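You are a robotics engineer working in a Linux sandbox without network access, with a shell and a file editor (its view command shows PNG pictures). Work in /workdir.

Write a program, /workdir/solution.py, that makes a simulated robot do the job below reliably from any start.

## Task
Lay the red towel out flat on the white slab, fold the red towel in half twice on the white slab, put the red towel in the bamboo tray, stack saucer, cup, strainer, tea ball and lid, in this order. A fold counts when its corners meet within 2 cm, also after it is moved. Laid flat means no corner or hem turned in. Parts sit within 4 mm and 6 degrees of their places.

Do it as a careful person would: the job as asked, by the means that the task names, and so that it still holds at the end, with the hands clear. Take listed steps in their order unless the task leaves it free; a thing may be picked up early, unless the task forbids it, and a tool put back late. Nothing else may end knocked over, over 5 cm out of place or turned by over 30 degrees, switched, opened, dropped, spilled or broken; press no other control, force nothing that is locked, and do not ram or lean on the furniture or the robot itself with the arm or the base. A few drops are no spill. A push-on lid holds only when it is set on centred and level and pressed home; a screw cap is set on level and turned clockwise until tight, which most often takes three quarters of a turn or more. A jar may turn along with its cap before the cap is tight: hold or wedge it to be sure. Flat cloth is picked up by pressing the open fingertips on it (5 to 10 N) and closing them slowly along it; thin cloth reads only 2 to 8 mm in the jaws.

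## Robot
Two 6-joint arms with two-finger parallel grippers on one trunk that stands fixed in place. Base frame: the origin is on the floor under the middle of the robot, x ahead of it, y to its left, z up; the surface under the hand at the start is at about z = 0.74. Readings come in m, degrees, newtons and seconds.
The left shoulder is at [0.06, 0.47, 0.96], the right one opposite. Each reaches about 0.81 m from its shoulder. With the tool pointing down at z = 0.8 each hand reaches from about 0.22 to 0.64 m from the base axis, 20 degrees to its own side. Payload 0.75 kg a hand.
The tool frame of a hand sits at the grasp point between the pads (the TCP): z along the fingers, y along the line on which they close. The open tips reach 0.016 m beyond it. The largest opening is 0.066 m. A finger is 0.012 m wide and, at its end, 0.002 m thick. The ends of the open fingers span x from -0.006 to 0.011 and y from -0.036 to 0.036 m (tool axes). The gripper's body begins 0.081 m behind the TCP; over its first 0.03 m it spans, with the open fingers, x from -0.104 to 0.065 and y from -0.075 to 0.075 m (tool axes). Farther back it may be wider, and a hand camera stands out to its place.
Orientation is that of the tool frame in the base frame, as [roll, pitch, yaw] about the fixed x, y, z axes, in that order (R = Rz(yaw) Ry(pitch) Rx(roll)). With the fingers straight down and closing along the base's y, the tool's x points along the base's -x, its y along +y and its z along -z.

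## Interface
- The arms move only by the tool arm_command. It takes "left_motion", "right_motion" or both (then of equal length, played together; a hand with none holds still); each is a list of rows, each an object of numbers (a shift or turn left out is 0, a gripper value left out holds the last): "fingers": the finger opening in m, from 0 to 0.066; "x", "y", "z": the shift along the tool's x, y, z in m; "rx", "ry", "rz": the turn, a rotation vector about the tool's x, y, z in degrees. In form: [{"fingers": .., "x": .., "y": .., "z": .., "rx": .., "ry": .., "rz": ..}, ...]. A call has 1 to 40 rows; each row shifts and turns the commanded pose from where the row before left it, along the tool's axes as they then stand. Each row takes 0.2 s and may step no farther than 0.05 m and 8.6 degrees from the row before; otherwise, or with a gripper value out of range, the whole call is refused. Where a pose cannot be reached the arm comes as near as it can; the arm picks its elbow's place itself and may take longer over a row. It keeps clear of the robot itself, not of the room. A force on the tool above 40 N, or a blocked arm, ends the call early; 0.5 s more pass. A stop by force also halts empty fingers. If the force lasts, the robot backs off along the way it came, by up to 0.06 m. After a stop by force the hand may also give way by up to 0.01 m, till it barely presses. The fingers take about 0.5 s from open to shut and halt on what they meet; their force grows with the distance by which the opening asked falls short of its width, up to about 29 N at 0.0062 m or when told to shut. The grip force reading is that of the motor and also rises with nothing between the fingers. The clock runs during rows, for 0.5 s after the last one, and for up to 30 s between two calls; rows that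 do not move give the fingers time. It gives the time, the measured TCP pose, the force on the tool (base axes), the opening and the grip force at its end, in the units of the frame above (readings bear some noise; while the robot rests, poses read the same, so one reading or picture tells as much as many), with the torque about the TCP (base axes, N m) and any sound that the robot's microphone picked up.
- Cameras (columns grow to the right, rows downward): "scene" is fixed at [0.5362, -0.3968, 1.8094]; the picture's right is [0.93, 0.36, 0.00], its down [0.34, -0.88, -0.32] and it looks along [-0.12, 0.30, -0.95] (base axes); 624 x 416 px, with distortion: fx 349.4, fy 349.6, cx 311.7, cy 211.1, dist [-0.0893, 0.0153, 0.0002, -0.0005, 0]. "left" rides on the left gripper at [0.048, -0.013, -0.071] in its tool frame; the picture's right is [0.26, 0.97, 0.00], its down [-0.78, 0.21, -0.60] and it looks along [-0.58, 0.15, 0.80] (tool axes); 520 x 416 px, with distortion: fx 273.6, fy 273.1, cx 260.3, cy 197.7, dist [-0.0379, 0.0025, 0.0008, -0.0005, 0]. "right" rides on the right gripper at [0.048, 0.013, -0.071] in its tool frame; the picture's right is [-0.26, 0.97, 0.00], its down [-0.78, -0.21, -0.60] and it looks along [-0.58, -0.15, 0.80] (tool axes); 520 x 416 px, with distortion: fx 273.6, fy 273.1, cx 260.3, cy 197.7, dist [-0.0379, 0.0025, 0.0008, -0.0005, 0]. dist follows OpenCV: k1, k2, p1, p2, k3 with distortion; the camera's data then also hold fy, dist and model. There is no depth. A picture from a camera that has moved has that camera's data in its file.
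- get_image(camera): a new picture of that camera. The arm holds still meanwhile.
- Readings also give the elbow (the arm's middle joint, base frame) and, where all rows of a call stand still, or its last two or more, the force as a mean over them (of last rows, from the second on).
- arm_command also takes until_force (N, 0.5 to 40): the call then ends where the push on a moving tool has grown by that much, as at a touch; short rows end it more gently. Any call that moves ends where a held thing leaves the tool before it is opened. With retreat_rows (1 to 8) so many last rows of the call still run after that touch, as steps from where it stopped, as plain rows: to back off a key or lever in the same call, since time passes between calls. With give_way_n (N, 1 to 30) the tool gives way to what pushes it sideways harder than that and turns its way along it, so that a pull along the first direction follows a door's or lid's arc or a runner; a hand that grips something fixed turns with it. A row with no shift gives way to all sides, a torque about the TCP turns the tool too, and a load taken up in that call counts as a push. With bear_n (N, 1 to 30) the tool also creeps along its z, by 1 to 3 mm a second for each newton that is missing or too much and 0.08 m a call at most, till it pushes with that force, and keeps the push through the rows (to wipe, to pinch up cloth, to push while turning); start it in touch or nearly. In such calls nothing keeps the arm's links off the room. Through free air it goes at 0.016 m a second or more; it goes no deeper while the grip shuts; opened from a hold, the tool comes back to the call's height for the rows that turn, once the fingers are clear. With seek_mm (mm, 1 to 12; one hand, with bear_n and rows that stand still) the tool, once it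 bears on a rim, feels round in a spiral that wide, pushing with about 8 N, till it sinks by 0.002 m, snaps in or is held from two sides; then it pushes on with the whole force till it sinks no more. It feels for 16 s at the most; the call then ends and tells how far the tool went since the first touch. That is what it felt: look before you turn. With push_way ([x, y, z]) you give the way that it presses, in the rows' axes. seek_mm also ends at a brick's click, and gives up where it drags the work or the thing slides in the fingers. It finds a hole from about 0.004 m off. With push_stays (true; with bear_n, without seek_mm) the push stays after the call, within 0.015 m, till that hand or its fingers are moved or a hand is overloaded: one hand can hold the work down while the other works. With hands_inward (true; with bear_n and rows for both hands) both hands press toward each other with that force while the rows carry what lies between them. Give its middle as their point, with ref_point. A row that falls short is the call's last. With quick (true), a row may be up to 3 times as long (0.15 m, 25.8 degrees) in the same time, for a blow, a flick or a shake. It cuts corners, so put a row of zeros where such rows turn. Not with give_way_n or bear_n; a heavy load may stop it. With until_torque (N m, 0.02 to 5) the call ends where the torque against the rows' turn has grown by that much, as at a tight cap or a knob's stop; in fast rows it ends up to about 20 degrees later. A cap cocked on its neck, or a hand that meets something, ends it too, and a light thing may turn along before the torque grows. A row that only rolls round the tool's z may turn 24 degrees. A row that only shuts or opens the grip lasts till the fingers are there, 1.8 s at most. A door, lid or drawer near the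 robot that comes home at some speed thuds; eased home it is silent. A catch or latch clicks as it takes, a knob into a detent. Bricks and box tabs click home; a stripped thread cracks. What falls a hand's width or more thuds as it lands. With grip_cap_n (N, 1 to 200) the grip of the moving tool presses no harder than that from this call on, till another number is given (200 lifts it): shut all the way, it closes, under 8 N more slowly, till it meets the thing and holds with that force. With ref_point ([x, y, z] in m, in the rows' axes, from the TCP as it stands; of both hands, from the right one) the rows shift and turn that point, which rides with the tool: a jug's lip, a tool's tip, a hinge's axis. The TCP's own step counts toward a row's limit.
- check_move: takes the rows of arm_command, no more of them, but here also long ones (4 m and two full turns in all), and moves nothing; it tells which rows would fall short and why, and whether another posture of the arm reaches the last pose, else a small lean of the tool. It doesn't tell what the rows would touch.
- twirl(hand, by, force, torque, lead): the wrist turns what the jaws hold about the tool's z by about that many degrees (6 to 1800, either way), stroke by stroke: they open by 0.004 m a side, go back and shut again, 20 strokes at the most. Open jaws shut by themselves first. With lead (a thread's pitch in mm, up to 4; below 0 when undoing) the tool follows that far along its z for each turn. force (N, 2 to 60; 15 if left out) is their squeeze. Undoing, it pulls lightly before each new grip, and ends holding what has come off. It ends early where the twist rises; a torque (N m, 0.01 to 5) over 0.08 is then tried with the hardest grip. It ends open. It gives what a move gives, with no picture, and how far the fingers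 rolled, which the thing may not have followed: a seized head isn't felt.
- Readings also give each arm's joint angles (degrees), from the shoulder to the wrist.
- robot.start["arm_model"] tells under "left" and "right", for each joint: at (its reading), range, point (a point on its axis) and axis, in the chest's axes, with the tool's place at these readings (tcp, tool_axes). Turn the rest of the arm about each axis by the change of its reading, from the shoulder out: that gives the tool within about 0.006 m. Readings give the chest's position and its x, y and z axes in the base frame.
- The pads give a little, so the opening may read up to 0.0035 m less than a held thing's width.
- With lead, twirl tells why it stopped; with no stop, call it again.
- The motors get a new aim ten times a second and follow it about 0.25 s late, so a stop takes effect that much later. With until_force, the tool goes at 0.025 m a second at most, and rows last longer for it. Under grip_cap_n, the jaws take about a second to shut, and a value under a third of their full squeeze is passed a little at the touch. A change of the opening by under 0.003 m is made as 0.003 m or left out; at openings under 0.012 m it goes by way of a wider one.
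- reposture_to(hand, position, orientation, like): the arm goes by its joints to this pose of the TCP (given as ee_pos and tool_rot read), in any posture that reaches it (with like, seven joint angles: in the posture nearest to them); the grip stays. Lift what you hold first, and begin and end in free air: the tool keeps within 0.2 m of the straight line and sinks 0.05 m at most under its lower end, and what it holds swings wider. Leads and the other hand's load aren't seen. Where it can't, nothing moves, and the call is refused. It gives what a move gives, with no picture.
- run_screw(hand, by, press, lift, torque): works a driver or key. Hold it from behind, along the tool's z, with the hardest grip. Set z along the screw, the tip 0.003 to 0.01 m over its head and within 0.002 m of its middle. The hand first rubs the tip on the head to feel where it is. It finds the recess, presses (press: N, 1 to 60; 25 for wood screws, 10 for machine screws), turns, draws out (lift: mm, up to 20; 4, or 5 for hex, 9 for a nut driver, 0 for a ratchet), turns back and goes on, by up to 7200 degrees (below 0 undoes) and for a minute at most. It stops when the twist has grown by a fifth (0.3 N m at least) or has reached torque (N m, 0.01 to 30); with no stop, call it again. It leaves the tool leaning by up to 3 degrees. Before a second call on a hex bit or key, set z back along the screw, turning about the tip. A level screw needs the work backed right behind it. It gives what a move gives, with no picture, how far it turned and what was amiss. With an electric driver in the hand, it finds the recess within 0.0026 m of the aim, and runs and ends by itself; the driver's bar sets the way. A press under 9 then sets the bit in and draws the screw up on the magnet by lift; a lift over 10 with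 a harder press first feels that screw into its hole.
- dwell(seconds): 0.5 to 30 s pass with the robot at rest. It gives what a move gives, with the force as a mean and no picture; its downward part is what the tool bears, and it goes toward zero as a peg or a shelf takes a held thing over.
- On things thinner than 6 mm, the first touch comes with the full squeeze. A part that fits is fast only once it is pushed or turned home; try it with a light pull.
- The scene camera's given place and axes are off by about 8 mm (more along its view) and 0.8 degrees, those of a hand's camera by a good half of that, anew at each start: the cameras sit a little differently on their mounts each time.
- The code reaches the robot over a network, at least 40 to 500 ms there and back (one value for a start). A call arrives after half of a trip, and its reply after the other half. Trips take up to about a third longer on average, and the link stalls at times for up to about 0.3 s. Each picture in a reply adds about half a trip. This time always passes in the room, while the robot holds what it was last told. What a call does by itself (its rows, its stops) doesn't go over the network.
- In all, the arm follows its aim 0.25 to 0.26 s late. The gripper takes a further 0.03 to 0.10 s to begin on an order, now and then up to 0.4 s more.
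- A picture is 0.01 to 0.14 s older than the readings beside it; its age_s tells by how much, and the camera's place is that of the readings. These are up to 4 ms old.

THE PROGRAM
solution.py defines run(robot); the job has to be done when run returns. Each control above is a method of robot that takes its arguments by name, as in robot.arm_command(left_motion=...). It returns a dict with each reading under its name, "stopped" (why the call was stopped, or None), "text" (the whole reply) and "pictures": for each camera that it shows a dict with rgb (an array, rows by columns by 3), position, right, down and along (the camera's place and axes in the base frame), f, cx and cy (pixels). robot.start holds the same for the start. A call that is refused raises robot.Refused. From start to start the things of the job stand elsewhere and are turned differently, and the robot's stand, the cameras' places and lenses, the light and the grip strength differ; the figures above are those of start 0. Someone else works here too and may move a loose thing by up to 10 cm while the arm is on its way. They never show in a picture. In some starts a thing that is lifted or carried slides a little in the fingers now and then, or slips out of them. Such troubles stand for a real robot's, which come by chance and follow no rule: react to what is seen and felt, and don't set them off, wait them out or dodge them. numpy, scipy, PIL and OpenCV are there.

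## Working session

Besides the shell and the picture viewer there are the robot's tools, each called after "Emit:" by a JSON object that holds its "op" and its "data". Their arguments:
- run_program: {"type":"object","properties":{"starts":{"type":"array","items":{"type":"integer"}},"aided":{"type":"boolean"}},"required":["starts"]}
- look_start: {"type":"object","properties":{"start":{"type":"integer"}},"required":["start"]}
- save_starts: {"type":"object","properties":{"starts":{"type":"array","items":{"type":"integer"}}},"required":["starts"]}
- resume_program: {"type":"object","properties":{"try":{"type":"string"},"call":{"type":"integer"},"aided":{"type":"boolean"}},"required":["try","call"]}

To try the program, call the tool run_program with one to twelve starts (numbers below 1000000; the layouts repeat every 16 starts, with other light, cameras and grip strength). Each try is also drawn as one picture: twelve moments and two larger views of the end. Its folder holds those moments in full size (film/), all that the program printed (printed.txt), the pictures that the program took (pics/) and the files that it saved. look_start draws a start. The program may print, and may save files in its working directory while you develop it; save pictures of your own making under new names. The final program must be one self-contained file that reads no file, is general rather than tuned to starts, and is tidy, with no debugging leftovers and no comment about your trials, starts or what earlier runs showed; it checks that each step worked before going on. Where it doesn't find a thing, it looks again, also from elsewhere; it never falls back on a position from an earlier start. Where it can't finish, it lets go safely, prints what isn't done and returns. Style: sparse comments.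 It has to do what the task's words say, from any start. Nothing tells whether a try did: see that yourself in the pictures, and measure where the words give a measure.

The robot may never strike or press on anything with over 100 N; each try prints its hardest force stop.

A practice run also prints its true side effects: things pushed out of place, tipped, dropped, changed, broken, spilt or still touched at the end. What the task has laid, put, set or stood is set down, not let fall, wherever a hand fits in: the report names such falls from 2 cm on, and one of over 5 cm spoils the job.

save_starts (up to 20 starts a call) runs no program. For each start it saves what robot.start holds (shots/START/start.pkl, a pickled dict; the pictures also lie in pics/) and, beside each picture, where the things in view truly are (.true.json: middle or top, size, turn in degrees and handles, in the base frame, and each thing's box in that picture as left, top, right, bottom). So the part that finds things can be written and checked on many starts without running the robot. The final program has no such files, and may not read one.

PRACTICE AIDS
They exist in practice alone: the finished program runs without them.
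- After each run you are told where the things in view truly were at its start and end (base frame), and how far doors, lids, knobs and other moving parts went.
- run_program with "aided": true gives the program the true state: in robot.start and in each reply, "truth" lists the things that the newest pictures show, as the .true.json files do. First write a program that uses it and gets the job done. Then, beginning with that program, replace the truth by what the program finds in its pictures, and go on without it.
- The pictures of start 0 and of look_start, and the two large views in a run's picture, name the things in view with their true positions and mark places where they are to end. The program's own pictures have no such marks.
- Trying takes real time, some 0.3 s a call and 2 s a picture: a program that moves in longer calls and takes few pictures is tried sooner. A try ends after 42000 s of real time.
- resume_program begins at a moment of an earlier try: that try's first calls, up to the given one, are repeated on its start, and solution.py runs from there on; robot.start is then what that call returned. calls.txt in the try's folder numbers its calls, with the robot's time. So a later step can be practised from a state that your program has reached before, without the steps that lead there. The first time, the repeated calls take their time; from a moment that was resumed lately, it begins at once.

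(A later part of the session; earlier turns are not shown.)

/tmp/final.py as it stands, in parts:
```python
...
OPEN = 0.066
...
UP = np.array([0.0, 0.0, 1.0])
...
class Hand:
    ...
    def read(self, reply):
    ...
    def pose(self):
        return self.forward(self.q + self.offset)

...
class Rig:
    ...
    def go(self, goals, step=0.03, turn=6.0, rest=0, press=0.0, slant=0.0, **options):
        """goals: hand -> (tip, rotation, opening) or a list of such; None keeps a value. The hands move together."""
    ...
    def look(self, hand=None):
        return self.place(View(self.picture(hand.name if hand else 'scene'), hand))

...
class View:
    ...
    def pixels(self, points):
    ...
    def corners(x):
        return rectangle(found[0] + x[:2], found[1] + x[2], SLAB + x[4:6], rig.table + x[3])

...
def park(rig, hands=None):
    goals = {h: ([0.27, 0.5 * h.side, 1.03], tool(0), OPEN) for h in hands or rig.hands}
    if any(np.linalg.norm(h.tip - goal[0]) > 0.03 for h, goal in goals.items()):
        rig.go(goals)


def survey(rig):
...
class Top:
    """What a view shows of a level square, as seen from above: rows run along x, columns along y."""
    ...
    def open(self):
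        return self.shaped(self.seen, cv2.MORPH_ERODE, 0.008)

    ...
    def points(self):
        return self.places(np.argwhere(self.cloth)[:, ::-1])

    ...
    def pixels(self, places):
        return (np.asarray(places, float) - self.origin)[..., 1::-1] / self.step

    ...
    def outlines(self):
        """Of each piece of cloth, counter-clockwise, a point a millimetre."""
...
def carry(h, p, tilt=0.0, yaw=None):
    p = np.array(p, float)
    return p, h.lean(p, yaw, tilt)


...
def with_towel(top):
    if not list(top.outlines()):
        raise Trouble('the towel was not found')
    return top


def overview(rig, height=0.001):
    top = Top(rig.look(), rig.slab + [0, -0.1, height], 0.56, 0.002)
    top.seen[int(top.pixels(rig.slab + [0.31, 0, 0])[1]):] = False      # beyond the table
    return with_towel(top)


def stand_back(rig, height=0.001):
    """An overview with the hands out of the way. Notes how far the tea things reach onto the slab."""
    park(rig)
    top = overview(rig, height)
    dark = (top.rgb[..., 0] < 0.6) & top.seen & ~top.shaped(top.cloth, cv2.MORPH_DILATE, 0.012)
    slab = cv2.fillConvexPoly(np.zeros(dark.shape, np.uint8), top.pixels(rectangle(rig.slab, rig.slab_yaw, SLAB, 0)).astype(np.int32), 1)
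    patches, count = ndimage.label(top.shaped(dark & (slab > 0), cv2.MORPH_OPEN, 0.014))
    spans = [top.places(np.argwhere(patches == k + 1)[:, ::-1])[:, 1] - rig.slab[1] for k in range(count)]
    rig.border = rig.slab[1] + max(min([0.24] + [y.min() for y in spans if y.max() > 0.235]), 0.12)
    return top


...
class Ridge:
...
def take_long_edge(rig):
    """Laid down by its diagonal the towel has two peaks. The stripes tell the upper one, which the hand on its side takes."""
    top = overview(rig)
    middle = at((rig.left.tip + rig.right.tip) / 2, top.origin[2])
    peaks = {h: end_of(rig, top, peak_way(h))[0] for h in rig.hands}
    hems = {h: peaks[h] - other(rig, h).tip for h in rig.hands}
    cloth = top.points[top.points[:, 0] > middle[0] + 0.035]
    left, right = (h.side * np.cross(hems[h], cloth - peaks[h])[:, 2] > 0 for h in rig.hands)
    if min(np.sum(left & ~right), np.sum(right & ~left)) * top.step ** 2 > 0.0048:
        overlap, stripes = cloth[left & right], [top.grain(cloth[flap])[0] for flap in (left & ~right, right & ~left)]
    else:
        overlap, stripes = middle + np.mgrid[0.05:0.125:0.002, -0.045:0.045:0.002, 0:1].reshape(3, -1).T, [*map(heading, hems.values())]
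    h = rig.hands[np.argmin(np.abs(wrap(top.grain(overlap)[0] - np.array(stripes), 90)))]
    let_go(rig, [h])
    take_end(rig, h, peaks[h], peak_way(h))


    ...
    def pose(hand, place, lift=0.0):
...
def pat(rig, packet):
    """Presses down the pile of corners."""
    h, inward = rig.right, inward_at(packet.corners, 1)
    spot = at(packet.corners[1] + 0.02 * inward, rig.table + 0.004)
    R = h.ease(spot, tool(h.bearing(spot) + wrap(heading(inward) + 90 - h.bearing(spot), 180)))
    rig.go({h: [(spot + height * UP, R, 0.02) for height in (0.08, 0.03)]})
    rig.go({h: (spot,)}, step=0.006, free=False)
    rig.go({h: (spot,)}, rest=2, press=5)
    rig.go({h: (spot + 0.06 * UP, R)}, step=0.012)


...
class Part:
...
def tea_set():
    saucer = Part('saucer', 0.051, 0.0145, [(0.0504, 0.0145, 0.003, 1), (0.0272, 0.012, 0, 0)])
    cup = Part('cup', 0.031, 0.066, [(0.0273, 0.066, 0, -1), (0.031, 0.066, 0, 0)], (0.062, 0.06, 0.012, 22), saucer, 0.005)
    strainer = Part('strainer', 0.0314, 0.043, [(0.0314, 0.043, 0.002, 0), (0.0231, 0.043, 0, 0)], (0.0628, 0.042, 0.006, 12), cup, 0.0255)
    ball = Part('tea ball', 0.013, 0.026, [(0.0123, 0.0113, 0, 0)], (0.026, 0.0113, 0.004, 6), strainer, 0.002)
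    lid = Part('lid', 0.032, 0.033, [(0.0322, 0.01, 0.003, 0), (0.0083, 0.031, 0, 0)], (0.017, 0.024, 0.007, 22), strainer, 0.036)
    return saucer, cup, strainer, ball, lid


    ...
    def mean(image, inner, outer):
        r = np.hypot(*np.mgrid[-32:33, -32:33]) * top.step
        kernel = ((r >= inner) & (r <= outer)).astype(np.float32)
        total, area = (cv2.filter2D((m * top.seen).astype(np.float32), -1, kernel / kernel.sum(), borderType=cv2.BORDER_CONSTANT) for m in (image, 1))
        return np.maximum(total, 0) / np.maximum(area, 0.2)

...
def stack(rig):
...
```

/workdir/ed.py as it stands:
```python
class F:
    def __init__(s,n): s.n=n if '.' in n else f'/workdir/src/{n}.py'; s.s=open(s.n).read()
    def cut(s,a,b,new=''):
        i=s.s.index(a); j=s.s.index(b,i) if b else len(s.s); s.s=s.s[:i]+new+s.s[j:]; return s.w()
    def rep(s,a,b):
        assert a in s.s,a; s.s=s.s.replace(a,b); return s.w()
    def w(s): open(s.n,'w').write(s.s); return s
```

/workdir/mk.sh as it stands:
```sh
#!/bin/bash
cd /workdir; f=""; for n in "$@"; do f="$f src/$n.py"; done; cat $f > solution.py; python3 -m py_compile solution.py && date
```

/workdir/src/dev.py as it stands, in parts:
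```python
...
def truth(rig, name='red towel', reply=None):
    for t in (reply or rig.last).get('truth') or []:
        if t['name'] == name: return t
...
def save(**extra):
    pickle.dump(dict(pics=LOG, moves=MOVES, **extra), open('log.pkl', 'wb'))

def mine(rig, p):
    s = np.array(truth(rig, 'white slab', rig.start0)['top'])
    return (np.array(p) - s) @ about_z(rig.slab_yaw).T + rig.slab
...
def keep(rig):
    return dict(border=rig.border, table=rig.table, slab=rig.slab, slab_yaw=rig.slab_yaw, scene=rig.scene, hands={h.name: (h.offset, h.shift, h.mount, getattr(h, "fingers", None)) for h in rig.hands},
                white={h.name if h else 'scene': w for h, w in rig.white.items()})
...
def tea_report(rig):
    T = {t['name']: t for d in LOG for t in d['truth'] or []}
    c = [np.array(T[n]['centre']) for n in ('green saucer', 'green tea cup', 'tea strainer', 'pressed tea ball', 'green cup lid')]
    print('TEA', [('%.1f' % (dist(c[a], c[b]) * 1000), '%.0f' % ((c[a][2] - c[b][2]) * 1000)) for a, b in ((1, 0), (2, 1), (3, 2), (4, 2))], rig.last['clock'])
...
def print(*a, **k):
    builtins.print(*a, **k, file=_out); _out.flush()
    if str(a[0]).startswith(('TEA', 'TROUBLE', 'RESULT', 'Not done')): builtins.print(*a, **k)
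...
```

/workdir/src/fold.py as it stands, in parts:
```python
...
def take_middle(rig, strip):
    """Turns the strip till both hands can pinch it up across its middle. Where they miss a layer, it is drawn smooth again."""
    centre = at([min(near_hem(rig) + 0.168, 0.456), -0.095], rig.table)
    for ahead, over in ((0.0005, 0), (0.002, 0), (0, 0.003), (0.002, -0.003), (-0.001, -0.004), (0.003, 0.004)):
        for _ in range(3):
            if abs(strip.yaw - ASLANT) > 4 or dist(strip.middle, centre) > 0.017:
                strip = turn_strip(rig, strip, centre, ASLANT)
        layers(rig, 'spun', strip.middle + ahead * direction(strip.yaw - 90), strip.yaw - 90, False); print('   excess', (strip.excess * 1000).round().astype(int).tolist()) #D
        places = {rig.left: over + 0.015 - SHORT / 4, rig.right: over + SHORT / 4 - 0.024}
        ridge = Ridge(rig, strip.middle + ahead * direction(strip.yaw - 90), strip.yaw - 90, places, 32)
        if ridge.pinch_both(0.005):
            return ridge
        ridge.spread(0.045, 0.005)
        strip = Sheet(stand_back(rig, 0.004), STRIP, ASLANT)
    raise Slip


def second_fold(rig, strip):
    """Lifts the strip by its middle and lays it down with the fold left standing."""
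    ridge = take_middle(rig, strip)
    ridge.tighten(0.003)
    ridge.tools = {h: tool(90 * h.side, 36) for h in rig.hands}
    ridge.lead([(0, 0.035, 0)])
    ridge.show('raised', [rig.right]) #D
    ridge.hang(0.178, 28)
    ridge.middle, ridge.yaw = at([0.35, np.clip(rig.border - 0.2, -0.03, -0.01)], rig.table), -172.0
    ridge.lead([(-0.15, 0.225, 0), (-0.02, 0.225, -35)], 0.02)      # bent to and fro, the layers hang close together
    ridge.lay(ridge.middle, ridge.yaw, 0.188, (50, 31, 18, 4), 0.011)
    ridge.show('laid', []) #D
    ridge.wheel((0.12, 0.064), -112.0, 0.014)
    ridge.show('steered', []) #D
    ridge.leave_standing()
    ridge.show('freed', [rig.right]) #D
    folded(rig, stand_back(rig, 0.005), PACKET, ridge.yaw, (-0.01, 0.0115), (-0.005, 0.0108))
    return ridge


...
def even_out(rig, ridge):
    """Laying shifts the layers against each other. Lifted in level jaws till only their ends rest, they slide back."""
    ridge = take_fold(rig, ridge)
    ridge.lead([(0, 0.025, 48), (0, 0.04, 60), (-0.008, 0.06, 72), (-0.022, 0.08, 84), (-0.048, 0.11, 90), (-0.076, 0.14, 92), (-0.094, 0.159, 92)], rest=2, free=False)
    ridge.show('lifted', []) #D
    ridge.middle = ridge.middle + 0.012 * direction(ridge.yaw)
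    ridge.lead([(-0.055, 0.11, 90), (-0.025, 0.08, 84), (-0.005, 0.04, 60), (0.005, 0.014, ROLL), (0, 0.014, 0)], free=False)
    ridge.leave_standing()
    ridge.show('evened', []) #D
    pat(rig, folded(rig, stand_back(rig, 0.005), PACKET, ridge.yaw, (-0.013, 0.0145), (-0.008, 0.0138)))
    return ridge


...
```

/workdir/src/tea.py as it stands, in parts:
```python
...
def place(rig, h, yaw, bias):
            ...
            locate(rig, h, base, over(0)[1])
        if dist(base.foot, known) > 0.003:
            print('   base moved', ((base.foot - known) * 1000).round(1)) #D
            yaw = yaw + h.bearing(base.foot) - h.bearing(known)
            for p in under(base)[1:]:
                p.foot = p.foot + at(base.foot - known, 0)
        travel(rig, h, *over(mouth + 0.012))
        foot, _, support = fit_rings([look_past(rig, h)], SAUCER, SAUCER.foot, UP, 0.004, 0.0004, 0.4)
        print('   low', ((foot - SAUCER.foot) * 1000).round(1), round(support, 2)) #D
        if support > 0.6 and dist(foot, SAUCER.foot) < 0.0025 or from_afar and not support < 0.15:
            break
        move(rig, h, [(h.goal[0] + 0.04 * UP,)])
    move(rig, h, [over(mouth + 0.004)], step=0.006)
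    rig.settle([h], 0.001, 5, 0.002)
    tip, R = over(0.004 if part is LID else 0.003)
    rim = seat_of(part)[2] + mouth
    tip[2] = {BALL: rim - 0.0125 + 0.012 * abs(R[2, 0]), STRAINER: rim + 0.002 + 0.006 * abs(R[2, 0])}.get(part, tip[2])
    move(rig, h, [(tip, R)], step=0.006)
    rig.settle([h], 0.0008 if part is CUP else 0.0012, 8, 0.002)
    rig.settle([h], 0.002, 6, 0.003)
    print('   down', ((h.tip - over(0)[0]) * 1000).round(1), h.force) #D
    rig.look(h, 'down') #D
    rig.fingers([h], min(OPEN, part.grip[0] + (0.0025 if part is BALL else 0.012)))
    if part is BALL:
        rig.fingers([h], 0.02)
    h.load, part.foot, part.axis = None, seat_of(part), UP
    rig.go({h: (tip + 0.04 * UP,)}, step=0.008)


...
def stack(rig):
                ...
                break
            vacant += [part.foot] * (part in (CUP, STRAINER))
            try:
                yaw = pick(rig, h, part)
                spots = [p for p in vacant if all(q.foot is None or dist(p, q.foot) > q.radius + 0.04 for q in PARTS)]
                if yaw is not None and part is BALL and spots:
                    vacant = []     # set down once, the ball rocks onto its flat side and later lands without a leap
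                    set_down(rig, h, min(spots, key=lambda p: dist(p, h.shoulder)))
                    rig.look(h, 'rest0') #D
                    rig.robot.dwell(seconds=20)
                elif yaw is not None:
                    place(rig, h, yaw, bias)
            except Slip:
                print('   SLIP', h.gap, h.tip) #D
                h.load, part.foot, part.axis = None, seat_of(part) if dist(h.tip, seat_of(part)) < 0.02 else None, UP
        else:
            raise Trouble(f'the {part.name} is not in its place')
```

View /workdir/v/m.png

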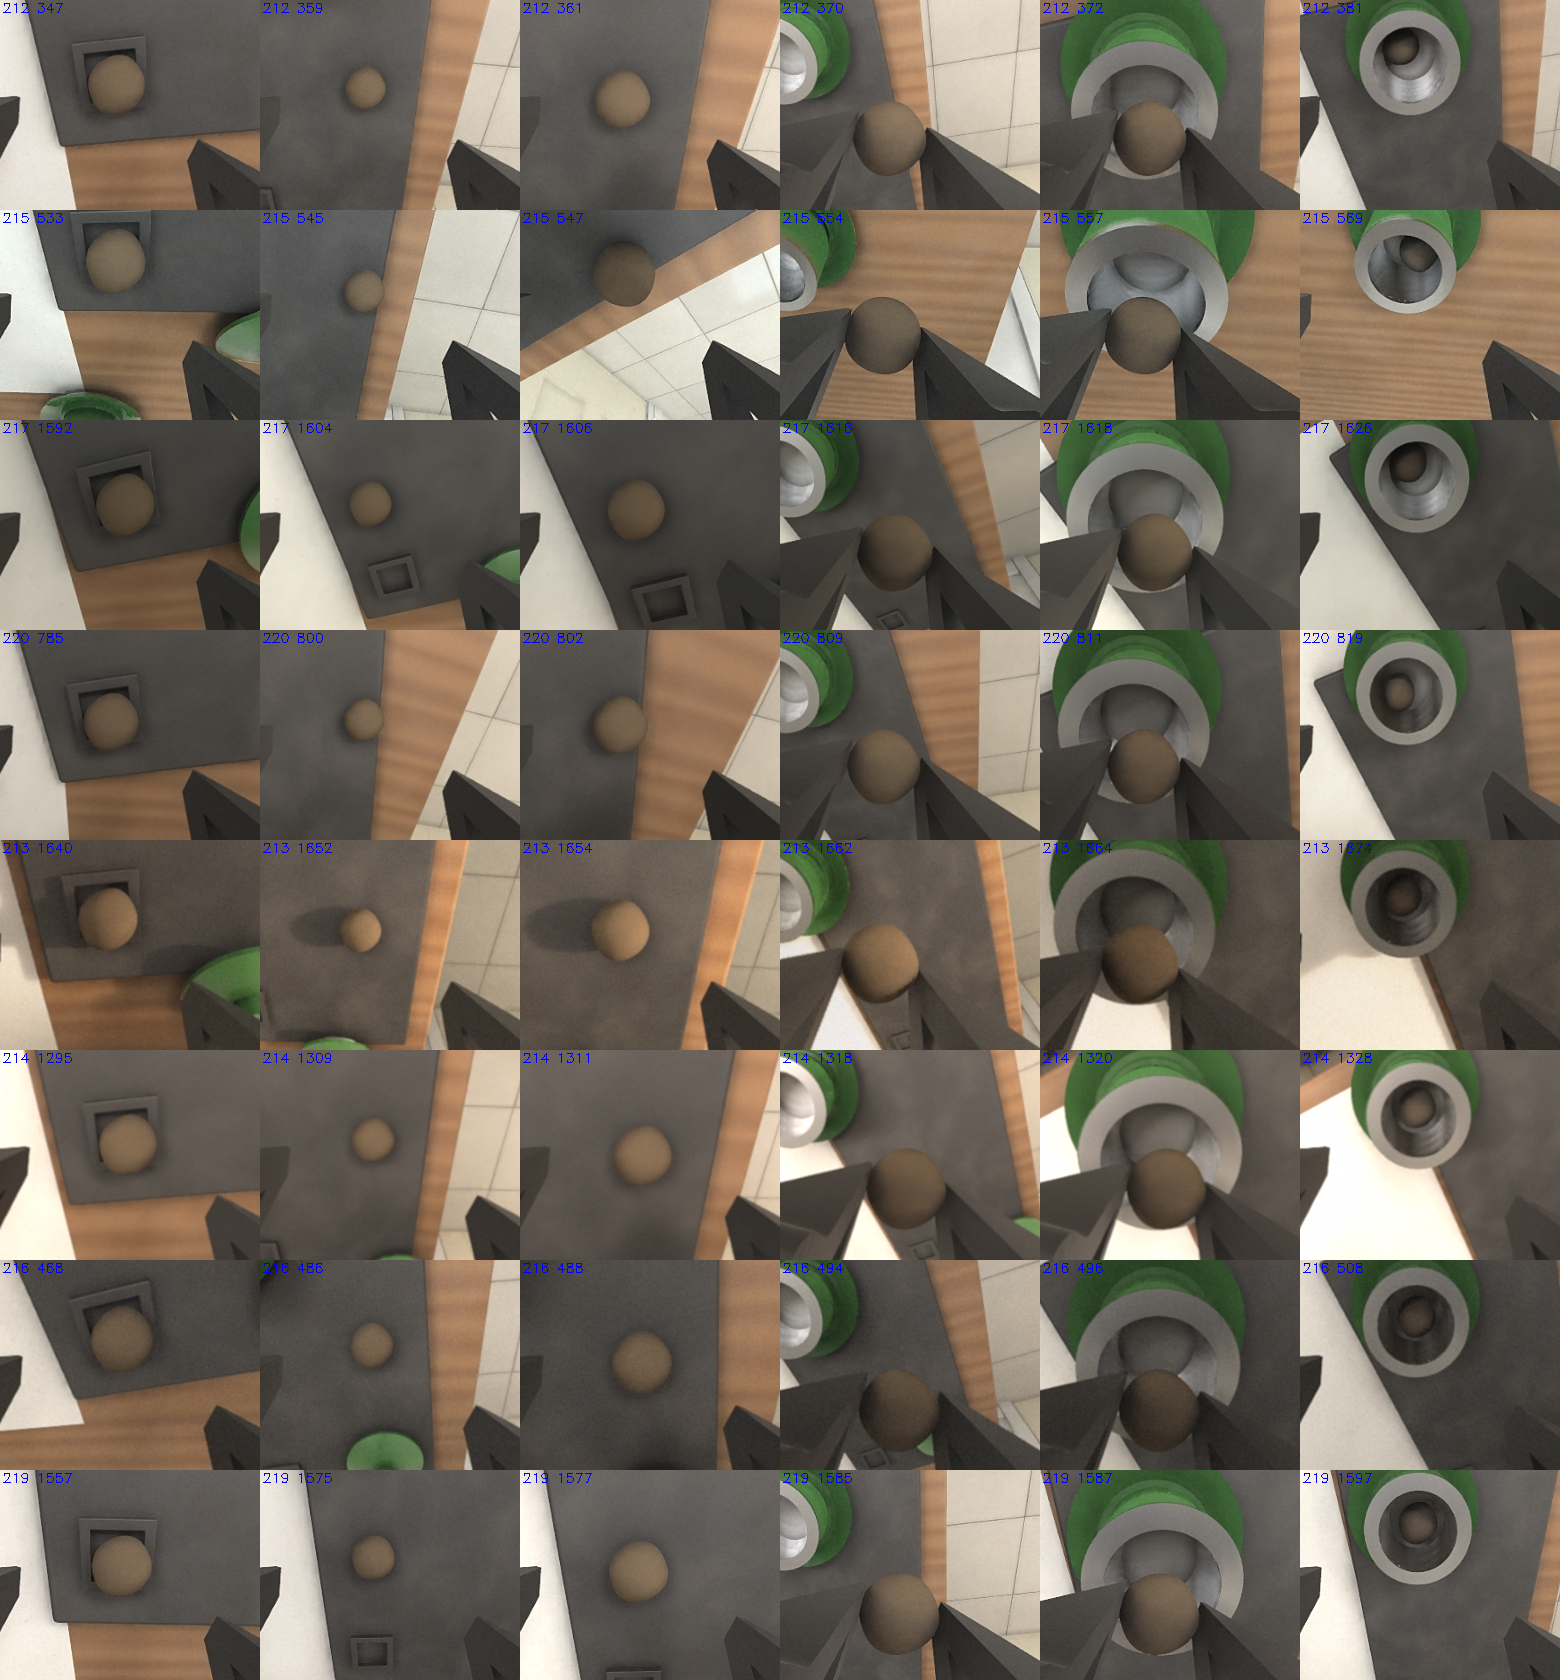

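```bash
cd /workdir && python3 - <<'E'
from ed import *
F('parts').rep("(0.026, 0.0113, 0.004, 6)","(0.026, 0.0113, 0.007, 6)")
t=F('tea')
t.rep("    rig.look(h, 'down') #D\n","")
t.rep("    rig.look(h, 'rest0') #D\n            ","")
t.rep("        print('   low',","        if part is BALL: b = truth(rig, 'pressed tea ball', rig.seen); c = truth(rig, 'tea strainer', rig.seen); print('   held', b and ((mine(rig, b['centre']) - h.tip) @ h.pose[1] * 1000).round(1), b and b['tilt'], h.gap) #D\n        print('   low',")
f=F('fold')
f.rep("((0.0005, 0), (0.002, 0), (0, 0.003), (0.002, -0.003), (-0.001, -0.004), (0.003, 0.004))","((0.0005, 0), (0.002, 0), (0, 0.003), (0.002, -0.003))")
f.rep("(-0.01, 0.0115), (-0.005, 0.0108)","(-0.01, 0.0115), (-0.009, 0.0108)")
f.rep("(-0.013, 0.0145), (-0.008, 0.0138)","(-0.013, 0.0145), (-0.011, 0.0138)")
f.rep('"""Presses down the pile of corners."""','"""Strokes out over the pile of corners and presses it down."""')
f.rep('''    rig.go({h: [(spot + height * UP, R, 0.02) for height in (0.08, 0.03)]})
    rig.go({h: (spot,)}, step=0.006, free=False)''','''    start = spot + 0.022 * inward
    rig.go({h: [(start + height * UP, R, 0.02) for height in (0.08, 0.03)]})
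    rig.go({h: [(start + 0.006 * UP,), (spot + 0.003 * UP,), (spot,)]}, step=0.006, free=False)''')
w=F('towel')
w.cut("def overview(","    dark = (top.rgb",'''def overview(rig, height=0.001, hand=None):
    top = Top(rig.look(hand), rig.slab + [0, -0.1, height], 0.56, 0.002)
    top.seen[int(top.pixels(rig.slab + [0.31, 0, 0])[1]):] = False      # beyond the table
    return top


def stand_back(rig, height=0.001):
    """An overview with the hands out of the way, or failing that by their cameras. Notes how far the tea things reach onto the slab."""
    park(rig)
    top = overview(rig, height)
    for h, y in ((rig.right, -0.45), (rig.right, -0.15), (rig.left, 0.2)):
        if list(top.outlines()):
            break
        rig.go({h: (*carry(h, [0.3, y, rig.table + 0.33], 0, 0), OPEN)}, rest=1)
        top = overview(rig, height, h)
        park(rig)
''')
w.rep("y.max() > 0.235]), 0.12)\n    return top","y.max() > 0.235]), 0.12)\n    return with_towel(top)")
F('flat').rep("    top = overview(rig)\n    middle","    top = with_towel(overview(rig))\n    middle")
E
sed -n '/rocks onto/,+5p' src/tea.py
cat > src/e66.py <<'E'

def run(robot):
    dog = threading.Timer(min(1100, 1e6 * float(open('/workdir/dog.txt').read())), lambda: (save(start=robot.start, start0=rig.start0, state=keep(rig)), os._exit(3))); dog.daemon = True; dog.start()
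    rig = Rig(robot); rig.start0 = robot.start
    try:
        survey(rig); park(rig); stack(rig); tea_report(rig)
    except Trouble as e: print('TROUBLE', e)
    finally: save(start=robot.start, start0=rig.start0, state=keep(rig))
E
python3 final.py /tmp/x.py; ./mk.sh base cam calib cloth dev towel ridge flat tray fold parts tea e66; python3 -c "import solution"
```

```text
                    vacant = []     # set down once, the ball rocks onto its flat side and later lands without a leap
                    set_down(rig, h, min(spots, key=lambda p: dist(p, h.shoulder)))
                        rig.robot.dwell(seconds=20)
                elif yaw is not None:
                    place(rig, h, yaw, bias)
            except Slip:
Traceback (most recent call last):
  File "/workdir/final.py", line 8, in <module>
    t=ast.parse(s)
    return compile(source, filename, mode, flags,
                   _feature_version=feature_version, optimize=optimize)
  File "<unknown>", line 2071
    rig.robot.dwell(seconds=20)
IndentationError: unexpected indent
Sorry: IndentationError: unexpected indent (solution.py, line 2306)Traceback (most recent call last):
  File "<string>", line 1, in <module>
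    import solution
  File "/workdir/solution.py", line 2306
    rig.robot.dwell(seconds=20)
IndentationError: unexpected indent
```

```bash
cd /workdir && python3 - <<'E'
from ed import *
F('tea').rep("                        rig.robot.dwell","                    rig.robot.dwell")
e=F('e66')
e.rep("def run(robot):","_o = overview\ndef overview(rig, height=0.001, hand=None):\n    t = _o(rig, height, hand)\n    if hand is not rig.left: t.seen[:] = False\n    return t\ndef run(robot):")
e.rep("survey(rig); park(rig);","survey(rig); print('towel', stand_back(rig).points.mean(0), rig.border);")
E
python3 final.py /tmp/x.py; ./mk.sh base cam calib cloth dev towel ridge flat tray fold parts tea e66; python3 -c "import solution"
```

```text
2134 lines; longest 168 ; prints: ["print(f'Not done: {what} ({reason}).')"]
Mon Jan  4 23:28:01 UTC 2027
```

Emit:
{"op": "run_program", "data": {"starts": [212,215,217,220,216,219,221,209], "aided": true}}

```text
start 212: the program ran to its end; ended at 221 s after 139 calls; force stops 0; side effects: none; picture: runs/193_start212/film.png
truly, at the start (base frame, m): red towel middle [0.569, 0.129, 0.764], its own corners [[0.626, 0.22, 0.741], [0.52, 0.125, 0.741], [0.514, 0.022, 0.741], [0.688, 0.154, 0.741]], 22% lying open; white slab top [0.448, 0.03, 0.74], turned -90.0 degrees; towel tray top [0.437, -0.258, 0.746], turned -76.0 degrees; green saucer middle [0.302, 0.361, 0.757], turned 94.0 degrees; green tea cup middle [0.408, 0.405, 0.783], turned -88.0 degrees; tea strainer middle [0.439, 0.311, 0.771], turned -88.0 degrees; pressed tea ball middle [0.526, 0.315, 0.762], turned -89.0 degrees; green cup lid middle [0.678, 0.369, 0.756], turned -109.0 degrees; tea board middle [0.412, 0.358, 0.747], turned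 -88.0 degrees; bamboo tray middle [0.437, -0.258, 0.751], turned -76.0 degrees
truly, at the end (base frame, m): red towel middle [0.569, 0.129, 0.764], its own corners [[0.626, 0.22, 0.741], [0.52, 0.125, 0.741], [0.514, 0.022, 0.741], [0.688, 0.154, 0.741]], 22% lying open; white slab top [0.448, 0.03, 0.74], turned -90.0 degrees; towel tray top [0.437, -0.258, 0.746], turned -76.0 degrees; green saucer middle [0.302, 0.361, 0.757], turned 94.0 degrees; green tea cup middle [0.302, 0.36, 0.788], turned -102.0 degrees; green cup lid middle [0.3, 0.361, 0.833], turned -130.0 degrees; tea board middle [0.412, 0.358, 0.747], turned -88.0 degrees; bamboo tray middle [0.437, -0.258, 0.751], turned -76.0 degrees
TEA [('1.0', '31'), ('1.4', '14'), ('2.2', '-7'), ('1.0', '31')] 220.9

start 215: the program ran to its end; ended at 313 s after 231 calls; force stops 0; side effects: none; picture: runs/193_start215/film.png
truly, at the start (base frame, m): red towel middle [0.567, 0.102, 0.761], its own corners [[0.609, 0.216, 0.742], [0.519, 0.11, 0.741], [0.555, -0.01, 0.741], [0.668, 0.121, 0.741]], 25% lying open; white slab top [0.448, 0.03, 0.74], turned -90.0 degrees; towel tray top [0.386, -0.348, 0.746], turned -88.0 degrees; green saucer middle [0.681, 0.282, 0.747], turned -93.0 degrees; green tea cup middle [0.311, 0.442, 0.783], turned 166.0 degrees; tea strainer middle [0.433, 0.316, 0.771], turned 85.0 degrees; pressed tea ball middle [0.51, 0.318, 0.762], turned -92.0 degrees; green cup lid middle [0.565, 0.407, 0.762], turned -7.0 degrees; tea board middle [0.399, 0.367, 0.747], turned -91.0 degrees; bamboo tray middle [0.386, -0.348, 0.751], turned -88.0 degrees
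truly, at the end (base frame, m): red towel middle [0.567, 0.102, 0.761], its own corners [[0.609, 0.216, 0.742], [0.519, 0.11, 0.741], [0.555, -0.01, 0.741], [0.668, 0.121, 0.741]], 25% lying open; white slab top [0.448, 0.03, 0.74], turned -90.0 degrees; towel tray top [0.386, -0.348, 0.746], turned -88.0 degrees; green saucer middle [0.679, 0.283, 0.747], turned -93.0 degrees; green tea cup middle [0.681, 0.282, 0.778], turned 113.0 degrees; tea strainer middle [0.682, 0.282, 0.792], turned 89.0 degrees; pressed tea ball middle [0.511, 0.326, 0.762], turned -92.0 degrees; green cup lid middle [0.565, 0.411, 0.762], turned -16.0 degrees; tea board middle [0.399, 0.373, 0.747], turned -89.0 degrees; bamboo tray middle [0.386, -0.348, 0.751], turned -88.0 degrees
TROUBLE the tea ball is not in its place

start 217: the program ran to its end; ended at 235 s after 153 calls; force stops 0; side effects: none; picture: runs/193_start217/film.png
truly, at the start (base frame, m): red towel middle [0.563, 0.052, 0.76], its own corners [[0.603, 0.163, 0.741], [0.512, 0.047, 0.741], [0.54, -0.07, 0.741], [0.663, 0.089, 0.741]], 22% lying open; white slab top [0.448, -0.02, 0.74], turned -90.0 degrees; towel tray top [0.435, -0.298, 0.746], turned -84.0 degrees; green saucer middle [0.303, 0.278, 0.757], turned -137.0 degrees; green tea cup middle [0.668, 0.216, 0.773], turned -141.0 degrees; tea strainer middle [0.464, 0.261, 0.771], turned 169.0 degrees; pressed tea ball middle [0.53, 0.27, 0.762], turned -87.0 degrees; green cup lid middle [0.551, 0.357, 0.766], turned -88.0 degrees; tea board middle [0.415, 0.309, 0.747], turned -86.0 degrees; bamboo tray middle [0.435, -0.298, 0.751], turned -84.0 degrees
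truly, at the end (base frame, m): red towel middle [0.563, 0.052, 0.76], its own corners [[0.603, 0.163, 0.741], [0.512, 0.047, 0.741], [0.54, -0.07, 0.741], [0.663, 0.089, 0.741]], 22% lying open; white slab top [0.448, -0.02, 0.74], turned -90.0 degrees; towel tray top [0.435, -0.298, 0.746], turned -84.0 degrees; green saucer middle [0.303, 0.278, 0.757], turned -137.0 degrees; green tea cup middle [0.304, 0.278, 0.788], turned -125.0 degrees; tea strainer middle [0.303, 0.278, 0.802], turned 157.0 degrees; green cup lid middle [0.304, 0.277, 0.833], turned -112.0 degrees; tea board middle [0.415, 0.309, 0.747], turned -86.0 degrees; bamboo tray middle [0.435, -0.298, 0.751], turned -84.0 degrees
TEA [('1.0', '31'), ('1.0', '14'), ('3.6', '-7'), ('1.4', '31')] 234.6

start 220: the program ran to its end; ended at 236 s after 133 calls; force stops 0; side effects: none; picture: runs/193_start220/film.png
truly, at the start (base frame, m): red towel middle [0.618, 0.201, 0.761], its own corners [[0.659, 0.314, 0.742], [0.565, 0.208, 0.742], [0.622, 0.094, 0.741], [0.7, 0.2, 0.741]], 23% lying open; white slab top [0.448, 0.08, 0.74], turned -90.0 degrees; towel tray top [0.447, -0.323, 0.746], turned -94.0 degrees; green saucer middle [0.302, 0.358, 0.757], turned 30.0 degrees; green tea cup middle [0.543, 0.446, 0.783], turned 84.0 degrees; tea strainer middle [0.409, 0.458, 0.771], turned 114.0 degrees; pressed tea ball middle [0.546, 0.359, 0.762], turned -81.0 degrees; green cup lid middle [0.697, 0.317, 0.756], turned -29.0 degrees; tea board middle [0.427, 0.386, 0.747], turned -80.0 degrees; bamboo tray middle [0.447, -0.323, 0.751], turned -94.0 degrees
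truly, at the end (base frame, m): red towel middle [0.618, 0.201, 0.761], its own corners [[0.659, 0.314, 0.742], [0.565, 0.208, 0.742], [0.622, 0.094, 0.741], [0.7, 0.2, 0.741]], 23% lying open; white slab top [0.448, 0.08, 0.74], turned -90.0 degrees; towel tray top [0.447, -0.323, 0.746], turned -94.0 degrees; green saucer middle [0.302, 0.358, 0.757], turned 29.0 degrees; green tea cup middle [0.302, 0.357, 0.788], turned 63.0 degrees; green cup lid middle [0.302, 0.359, 0.833], turned -24.0 degrees; tea board middle [0.428, 0.385, 0.747], turned -80.0 degrees; bamboo tray middle [0.447, -0.323, 0.751], turned -94.0 degrees
TEA [('1.0', '31'), ('1.4', '14'), ('0.0', '-7'), ('1.4', '31')] 235.0

start 216: the program ran to its end; ended at 250 s after 169 calls; force stops 0; side effects: none; picture: runs/193_start216/film.png
truly, at the start (base frame, m): red towel middle [0.578, 0.054, 0.761], its own corners [[0.61, 0.162, 0.741], [0.527, 0.043, 0.741], [0.551, -0.066, 0.741], [0.642, 0.111, 0.741]], 19% lying open; white slab top [0.498, -0.07, 0.74], turned -90.0 degrees; towel tray top [0.456, -0.425, 0.746], turned -86.0 degrees; green saucer middle [0.426, 0.22, 0.757], turned -86.0 degrees; green tea cup middle [0.51, 0.302, 0.783], turned -86.0 degrees; tea strainer middle [0.544, 0.209, 0.771], turned -86.0 degrees; pressed tea ball middle [0.631, 0.216, 0.762], turned -87.0 degrees; green cup lid middle [0.612, 0.305, 0.766], turned -86.0 degrees; tea board middle [0.515, 0.255, 0.747], turned -86.0 degrees; bamboo tray middle [0.456, -0.425, 0.751], turned -86.0 degrees
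truly, at the end (base frame, m): red towel middle [0.578, 0.054, 0.761], its own corners [[0.61, 0.162, 0.741], [0.527, 0.043, 0.741], [0.551, -0.066, 0.741], [0.642, 0.111, 0.741]], 19% lying open; white slab top [0.498, -0.07, 0.74], turned -90.0 degrees; towel tray top [0.456, -0.425, 0.746], turned -86.0 degrees; green saucer middle [0.426, 0.22, 0.757], turned -86.0 degrees; green tea cup middle [0.427, 0.219, 0.788], turned -98.0 degrees; green cup lid middle [0.426, 0.219, 0.833], turned -103.0 degrees; tea board middle [0.515, 0.255, 0.747], turned -86.0 degrees; bamboo tray middle [0.456, -0.425, 0.751], turned -86.0 degrees
TEA [('1.4', '31'), ('1.0', '14'), ('2.2', '-7'), ('1.4', '31')] 249.9

start 219: the program ran to its end; ended at 231 s after 150 calls; force stops 0; side effects: none; picture: runs/193_start219/film.png
truly, at the start (base frame, m): red towel middle [0.598, 0.093, 0.761], its own corners [[0.636, 0.204, 0.742], [0.543, 0.086, 0.741], [0.574, -0.04, 0.741], [0.655, 0.157, 0.741]], 24% lying open; white slab top [0.498, 0.03, 0.74], turned -90.0 degrees; towel tray top [0.462, -0.335, 0.746], turned -120.0 degrees; green saucer middle [0.381, 0.341, 0.757], turned -93.0 degrees; green tea cup middle [0.542, 0.432, 0.783], turned -154.0 degrees; tea strainer middle [0.497, 0.316, 0.771], turned -93.0 degrees; pressed tea ball middle [0.584, 0.312, 0.762], turned -94.0 degrees; green cup lid middle [0.676, 0.446, 0.756], turned -137.0 degrees; tea board middle [0.474, 0.365, 0.747], turned -93.0 degrees
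truly, at the end (base frame, m): red towel middle [0.598, 0.093, 0.761], its own corners [[0.636, 0.204, 0.742], [0.543, 0.086, 0.741], [0.574, -0.04, 0.741], [0.655, 0.157, 0.741]], 24% lying open; white slab top [0.498, 0.03, 0.74], turned -90.0 degrees; towel tray top [0.462, -0.335, 0.746], turned -120.0 degrees; green saucer middle [0.381, 0.341, 0.757], turned -93.0 degrees; green tea cup middle [0.381, 0.341, 0.788], turned -172.0 degrees; green cup lid middle [0.38, 0.341, 0.833], turned -160.0 degrees; tea board middle [0.474, 0.365, 0.747], turned -93.0 degrees; bamboo tray middle [0.462, -0.335, 0.751], turned -120.0 degrees
TEA [('0.0', '31'), ('1.4', '14'), ('3.2', '-7'), ('1.0', '31')] 230.3

start 221: the program ran to its end; ended at 248 s after 174 calls; force stops 0; side effects: none; picture: runs/193_start221/film.png
truly, at the start (base frame, m): red towel middle [0.619, 0.117, 0.763], its own corners [[0.618, 0.231, 0.741], [0.567, 0.093, 0.742], [0.647, 0.005, 0.741], [0.64, 0.204, 0.741]], 22% lying open; white slab top [0.498, 0.03, 0.74], turned -90.0 degrees; towel tray top [0.5, -0.37, 0.746], turned -73.0 degrees; green saucer middle [0.343, 0.299, 0.757], turned 68.0 degrees; green tea cup middle [0.471, 0.422, 0.783], turned -90.0 degrees; tea strainer middle [0.498, 0.327, 0.771], turned -90.0 degrees; pressed tea ball middle [0.585, 0.327, 0.762], turned -91.0 degrees; green cup lid middle [0.692, 0.3, 0.756], turned 114.0 degrees; tea board middle [0.473, 0.375, 0.747], turned -90.0 degrees; bamboo tray middle [0.5, -0.37, 0.751], turned -73.0 degrees
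truly, at the end (base frame, m): red towel middle [0.619, 0.117, 0.763], its own corners [[0.618, 0.231, 0.741], [0.567, 0.093, 0.742], [0.647, 0.005, 0.741], [0.64, 0.204, 0.741]], 22% lying open; white slab top [0.498, 0.03, 0.74], turned -90.0 degrees; towel tray top [0.5, -0.37, 0.746], turned -73.0 degrees; green saucer middle [0.343, 0.299, 0.757], turned 68.0 degrees; green tea cup middle [0.343, 0.298, 0.788], turned -114.0 degrees; green cup lid middle [0.342, 0.299, 0.833], turned 115.0 degrees; tea board middle [0.473, 0.375, 0.747], turned -90.0 degrees; bamboo tray middle [0.5, -0.37, 0.751], turned -73.0 degrees
TEA [('1.0', '31'), ('1.0', '14'), ('1.0', '-7'), ('1.0', '31')] 247.6

start 209: the program ran to its end; ended at 222 s after 160 calls; force stops 0; side effects: none; picture: runs/193_start209/film.png
truly, at the start (base frame, m): red towel middle [0.51, 0.071, 0.762], its own corners [[0.546, 0.179, 0.742], [0.462, 0.062, 0.741], [0.536, -0.044, 0.741], [0.604, 0.168, 0.741]], 24% lying open; white slab top [0.448, -0.02, 0.74], turned -90.0 degrees; towel tray top [0.408, -0.34, 0.746], turned -89.0 degrees; green saucer middle [0.306, 0.364, 0.757], turned -4.0 degrees; green tea cup middle [0.402, 0.37, 0.783], turned -92.0 degrees; tea strainer middle [0.427, 0.254, 0.771], turned -108.0 degrees; pressed tea ball middle [0.512, 0.27, 0.762], turned -94.0 degrees; green cup lid middle [0.548, 0.386, 0.766], turned 112.0 degrees; tea board middle [0.402, 0.323, 0.747], turned -92.0 degrees; bamboo tray middle [0.408, -0.34, 0.751], turned -89.0 degrees
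truly, at the end (base frame, m): red towel middle [0.51, 0.071, 0.762], its own corners [[0.546, 0.179, 0.742], [0.462, 0.062, 0.741], [0.536, -0.044, 0.741], [0.604, 0.168, 0.741]], 24% lying open; white slab top [0.448, -0.02, 0.74], turned -90.0 degrees; towel tray top [0.408, -0.34, 0.746], turned -89.0 degrees; green saucer middle [0.306, 0.365, 0.757], turned -4.0 degrees; green tea cup middle [0.305, 0.365, 0.788], turned -99.0 degrees; tea strainer middle [0.305, 0.366, 0.802], turned -101.0 degrees; green cup lid middle [0.306, 0.366, 0.833], turned 103.0 degrees; tea board middle [0.402, 0.323, 0.747], turned -92.0 degrees; bamboo tray middle [0.408, -0.34, 0.751], turned -89.0 degrees
TEA [('1.0', '31'), ('1.0', '14'), ('4.1', '-7'), ('1.0', '31')] 221.5
```

```bash
cd /workdir; d=$(ls runs | tail -1 | cut -c1-3); for f in runs/${d}_*/mine.txt; do echo $f; grep -E "^towel" $f; sed -n '/^tea ball/,$p' $f | cut -c1-150; done
```

```text
runs/193_start209/mine.txt
towel [0.539  0.1253 0.739 ] 0.2270251137926492
tea ball 130.8
   at grip [ 0.7 -0.5 -0.1] tilt 0 gap 0.0249 7.2
   at grip [-0.9  0.1 -0.2] tilt 0 gap 0.0246 6.5
   see strainer [0.2956 0.3707 0.7816] tilt 0 support 0.86 T[0.4 0.3 3.1] t0
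   held [-2.6  0.6 -5.8] 32 0.0246
   low [ 0.1 -0.4 -0.2] 0.61
   down [ 0.9  0.6 26.8] [ 0.9 -0.8  3.6]
   ball [0. 5. 0.] T[0.7 0.3 2.9] t25
lid 196.2
   at grip [ 0.5 -0.2  0.5] tilt 0 gap 0.0154 21.3
   in hand [ 1.1 -2.5  2.1] [-0.2  4.4 -0.2] [0.69 0.91] 0.0154 T[1.3 1.6 3.3] t4
   see strainer [0.2958 0.3719 0.7812] tilt 0 support 0.91 T[0.6 0.4 2.7] t0
   low [ 0.1 -0.6 -0.1] 0.86
   down [0.6 0.2 3. ] [-5.5  2.5 -0.1]
   see lid [0.2958 0.372  0.8173] tilt 1 support 0.92 T[0.4 0.5 2.8] t0
TEA [('1.0', '31'), ('1.0', '14'), ('4.1', '-7'), ('1.0', '31')] 221.5
runs/193_start212/mine.txt
towel [0.5923 0.1393 0.7413] 0.27197784186772683
tea ball 115.1
   at grip [-0.4  0.3  0. ] tilt 0 gap 0.0248 7.4
   at grip [ 0.3 -1.1  0.6] tilt 0 gap 0.025 7.8
   see strainer [0.2985 0.3614 0.7811] tilt 0 support 0.96 T[0.3 0.1 0.3] t0
   held [ 1.5 -0.6 -4.9] 24 0.0248
   low [ 0.1  0.1 -0.2] 0.59
   down [-0.3  0.1 22.3] [-5.2  1.1  1.1]
   ball [-0.3 -1.5  0. ] T[ 0.6 -0.2  0.5] t25
lid 187.4
   at grip [1.1 0.4 1.7] tilt 9 gap 0.0156 20.6
   in hand [3.4 0.6 4.2] [-4.1 -1.9 -0.3] [0.68 0.83] 0.0156 T[ 0.3 -0.   0.9] t4
   see strainer [0.2987 0.361  0.7808] tilt 0 support 0.97 T[ 0.5 -0.4 -0. ] t0
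   low [-1.5  0.5 -0.4] 0.66
   down [0.5 0.4 3.9] [ 1.2 -1.1  0.7]
   see lid [0.2968 0.3622 0.8167] tilt 1 support 0.92 T[ 0.3 -0.1 -0.1] t0
TEA [('1.0', '31'), ('1.4', '14'), ('2.2', '-7'), ('1.0', '31')] 220.9
runs/193_start215/mine.txt
towel [0.5906 0.1223 0.7411] 0.2720777587203751
tea ball 207.2
   at grip [0.5 0.1 0.1] tilt 18 gap 0.0375 7.2
   at grip [0.8 0.1 0.8] tilt 18 gap 0.0368 4.0
   at grip [ 0.9  0.1 -0.4] tilt 18 gap 0.0375 7.7
   at grip [-0.4 -1.1 -0.5] tilt 18 gap 0.0377 7.9
   at grip [-0.7 -0.3 -0. ] tilt 18 gap 0.0373 8.0
   at grip [0.2 0.4 0.8] tilt 18 gap 0.0361 6.1
   at grip [-0.9 -0.6 -0.1] tilt 18 gap 0.0375 7.9
   at grip [ 0.1  0.3 -0.1] tilt 18 gap 0.037 7.4
TROUBLE the tea ball is not in its place
runs/193_start216/mine.txt
towel [0.6278 0.0971 0.7388] 0.15817428498274744
tea ball 152.4
   at grip [-0.1 -0.5 -0.6] tilt 12 gap 0.0246 7.1
   at grip [-1.1  0.9  0.7] tilt 0 gap 0.025 5.8
   see strainer [0.4356 0.2189 0.7779] tilt 0 support 0.93 T[ 0.3  0.6 -0.4] t0
   held [-2.4 -0.8 -4.4] 25 0.025
   low [-0.4  0.3 -0.7] 0.59
   down [ 0.1  0.9 22.1] [ 8.9 -4.7 -3.3]
   ball [ 2.  -0.2  0. ] T[-1.   1.5 -0. ] t25
lid 225.1
   at grip [ 0.6 -0.7  1.4] tilt 0 gap 0.0155 20.6
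   see strainer [0.4359 0.2196 0.7776] tilt 0 support 0.95 T[ 0.6  1.2 -0.7] t0
   in hand [ 0.5 -0.1  1.5] [-2.2  0.4 -0. ] [0.69 0.85] 0.0155 T[ 0.6  1.  -1. ] t2
   low [ 0.7 -0.1 -0.1] 0.89
   down [ 0.1 -0.6  3.7] [ 1.1 -1.7  3.3]
   see lid [0.4358 0.2179 0.8125] tilt 2 support 0.81 T[ 0.8  1.  -1.8] t0
TEA [('1.4', '31'), ('1.0', '14'), ('2.2', '-7'), ('1.4', '31')] 249.9
runs/193_start217/mine.txt
towel [0.6029 0.1036 0.7418] 0.21739223543733743
tea ball 133.4
   at grip [-1.3  0.  -0.9] tilt 0 gap 0.0248 6.4
   at grip [-1.2 -0.9 -0.1] tilt 0 gap 0.0251 6.5
   see strainer [0.3016 0.2809 0.7813] tilt 0 support 0.94 T[ 1.5 -1.1  0. ] t0
   held [-2.2  1.8 -4.7] 26 0.0251
   low [-0.3 -0.4 -0.3] 0.66
   down [-1.1 -0.5 24. ] [ 1.1 -0.5  2.9]
   ball [-2.9 -0.6  0. ] T[-3.4 -1.3 -0.6] t122
lid 206.9
   at grip [-1.2  0.4 -0.2] tilt 0 gap 0.0155 18.8
   see strainer [0.3016 0.2808 0.7811] tilt 0 support 0.96 T[ 1.5 -1.2 -0.2] t0
   low [ 0.2 -0.5 -0.1] 0.95
   down [ 0.5 -0.8  5.4] [ 0.8 -0.6  3.5]
   see lid [0.3022 0.2798 0.8173] tilt 1 support 0.80 T[ 0.8 -1.2 -0. ] t0
TEA [('1.0', '31'), ('1.0', '14'), ('3.6', '-7'), ('1.4', '31')] 234.6
runs/193_start219/mine.txt
towel [0.6402 0.1174 0.7405] 0.2695253585843455
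tea ball 122.3
   at grip [-0.  -0.1 -0.1] tilt 0 gap 0.025 5.1
   at grip [ 0.7 -0.7 -0.3] tilt 0 gap 0.0246 5.6
   see strainer [0.3839 0.3408 0.7807] tilt 0 support 0.93 T[ 1.8 -0.3  0.7] t0
   held [ 0.1  0.1 -5.2] 33 0.0246
   low [ 0.  -0.3 -0.1] 0.57
   down [-0.9 -0.7 24.1] [ 4.4 -2.4 -4.6]
   ball [-1.2  1.6  0. ] T[1.4 0.  0.8] t25
lid 204.1
   at grip [-0.8 -0.6 -1.1] tilt 9 gap 0.0156 18.7
   in hand [4.5 0.4 3.1] [-4.1 -2.6 -0.3] [0.62 0.84] 0.0155 T[ 2.  -0.3  1.2] t4
   see strainer [0.3845 0.3396 0.7804] tilt 0 support 0.98 T[ 1.4 -0.6  0.4] t0
   low [-1.1 -0.1 -0.4] 0.87
   down [0.5 0.1 3.3] [ 1.9 -1.4  3.1]
   see lid [0.3836 0.3407 0.8164] tilt 1 support 0.88 T[ 1.2 -0.4  0.4] t0
TEA [('0.0', '31'), ('1.4', '14'), ('3.2', '-7'), ('1.0', '31')] 230.3
runs/193_start220/mine.txt
towel [0.6402 0.207  0.7409] 0.28145139488175597
tea ball 126.0
   at grip [-1.3 -0.1 -0.4] tilt 0 gap 0.0258 4.7
   at grip [-0.7 -0.9 -0.8] tilt 0 gap 0.0253 5.9
   see strainer [0.3066 0.36   0.7805] tilt 0 support 0.91 T[ 1.3 -0.2  0.1] t0
   held [-1.9 -0.8 -7.3] 26 0.0253
   low [ 0.5 -0.1 -0.3] 0.55
   down [-0.4 -0.8 25.7] [ 0.7 -1.1  3.4]
   ball [ 0.3 -1.   0. ] T[1.6 0.1 0.2] t25
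lid 201.8
   at grip [-0.3  0.1 -1.8] tilt 24 gap 0.0154 24.1
   in hand [ 2.  -0.7  1.4] [0.1 0.1 0. ] [0.68 0.64] 0.0154 T[2.  0.4 0.1] t7
   see strainer [0.3064 0.3596 0.78  ] tilt 0 support 0.81 T[ 1.2  0.4 -0.4] t0
   low [-1.2 -0.7 -0.3] 0.79
   down [-0.2  1.   4.2] [ 0.5 -0.8  3.4]
   see lid [0.3059 0.3614 0.8161] tilt 1 support 0.88 T[ 1.4  0.2 -0.4] t0
TEA [('1.0', '31'), ('1.4', '14'), ('0.0', '-7'), ('1.4', '31')] 235.0
runs/193_start221/mine.txt
towel [0.6581 0.1165 0.743 ] 0.25091871350880557
tea ball 145.2
   at grip [-0.5  0.1  0. ] tilt 0 gap 0.0251 3.4
   at grip [0.4 0.3 0.4] tilt 0 gap 0.0249 6.2
   see strainer [0.3515 0.2959 0.7824] tilt 0 support 0.89 T[ 0.2 -0.6 -0.1] t0
   held [-1.9 -0.  -8.1] 25 0.0249
   low [-1.   0.8 -0.4] 0.25
   down [-0.1 -0.5 25.3] [ 1.2 -0.3  3.1]
   ball [-0.7 -0.7  0. ] T[-0.4 -1.   0.1] t25
lid 218.6
   at grip [ 1.1 -0.5  1.8] tilt 24 gap 0.016 19.0
   in hand [ 2.1 -0.2  0.7] [0.1 0.1 0. ] [0.49 0.47] 0.0158 T[0.7 0.5 2.3] t2
   see strainer [0.3534 0.2952 0.7822] tilt 0 support 0.87 T[ 2.1 -1.4 -0.3] t0
   in hand [2.5 0.  0.6] [ 0.1  0.  -0. ] [0.75 0.77] 0.0158 T[ 2.  -0.3  0.9] t1
   low [0. 0. 0.] nan
   down [0.3 0.4 3.5] [ 1.1 -0.8  3.1]
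   see lid [0.3506 0.2963 0.8182] tilt 1 support 0.90 T[-0.1 -0.2 -0.3] t0
TEA [('1.0', '31'), ('1.0', '14'), ('1.0', '-7'), ('1.0', '31')] 247.6
```

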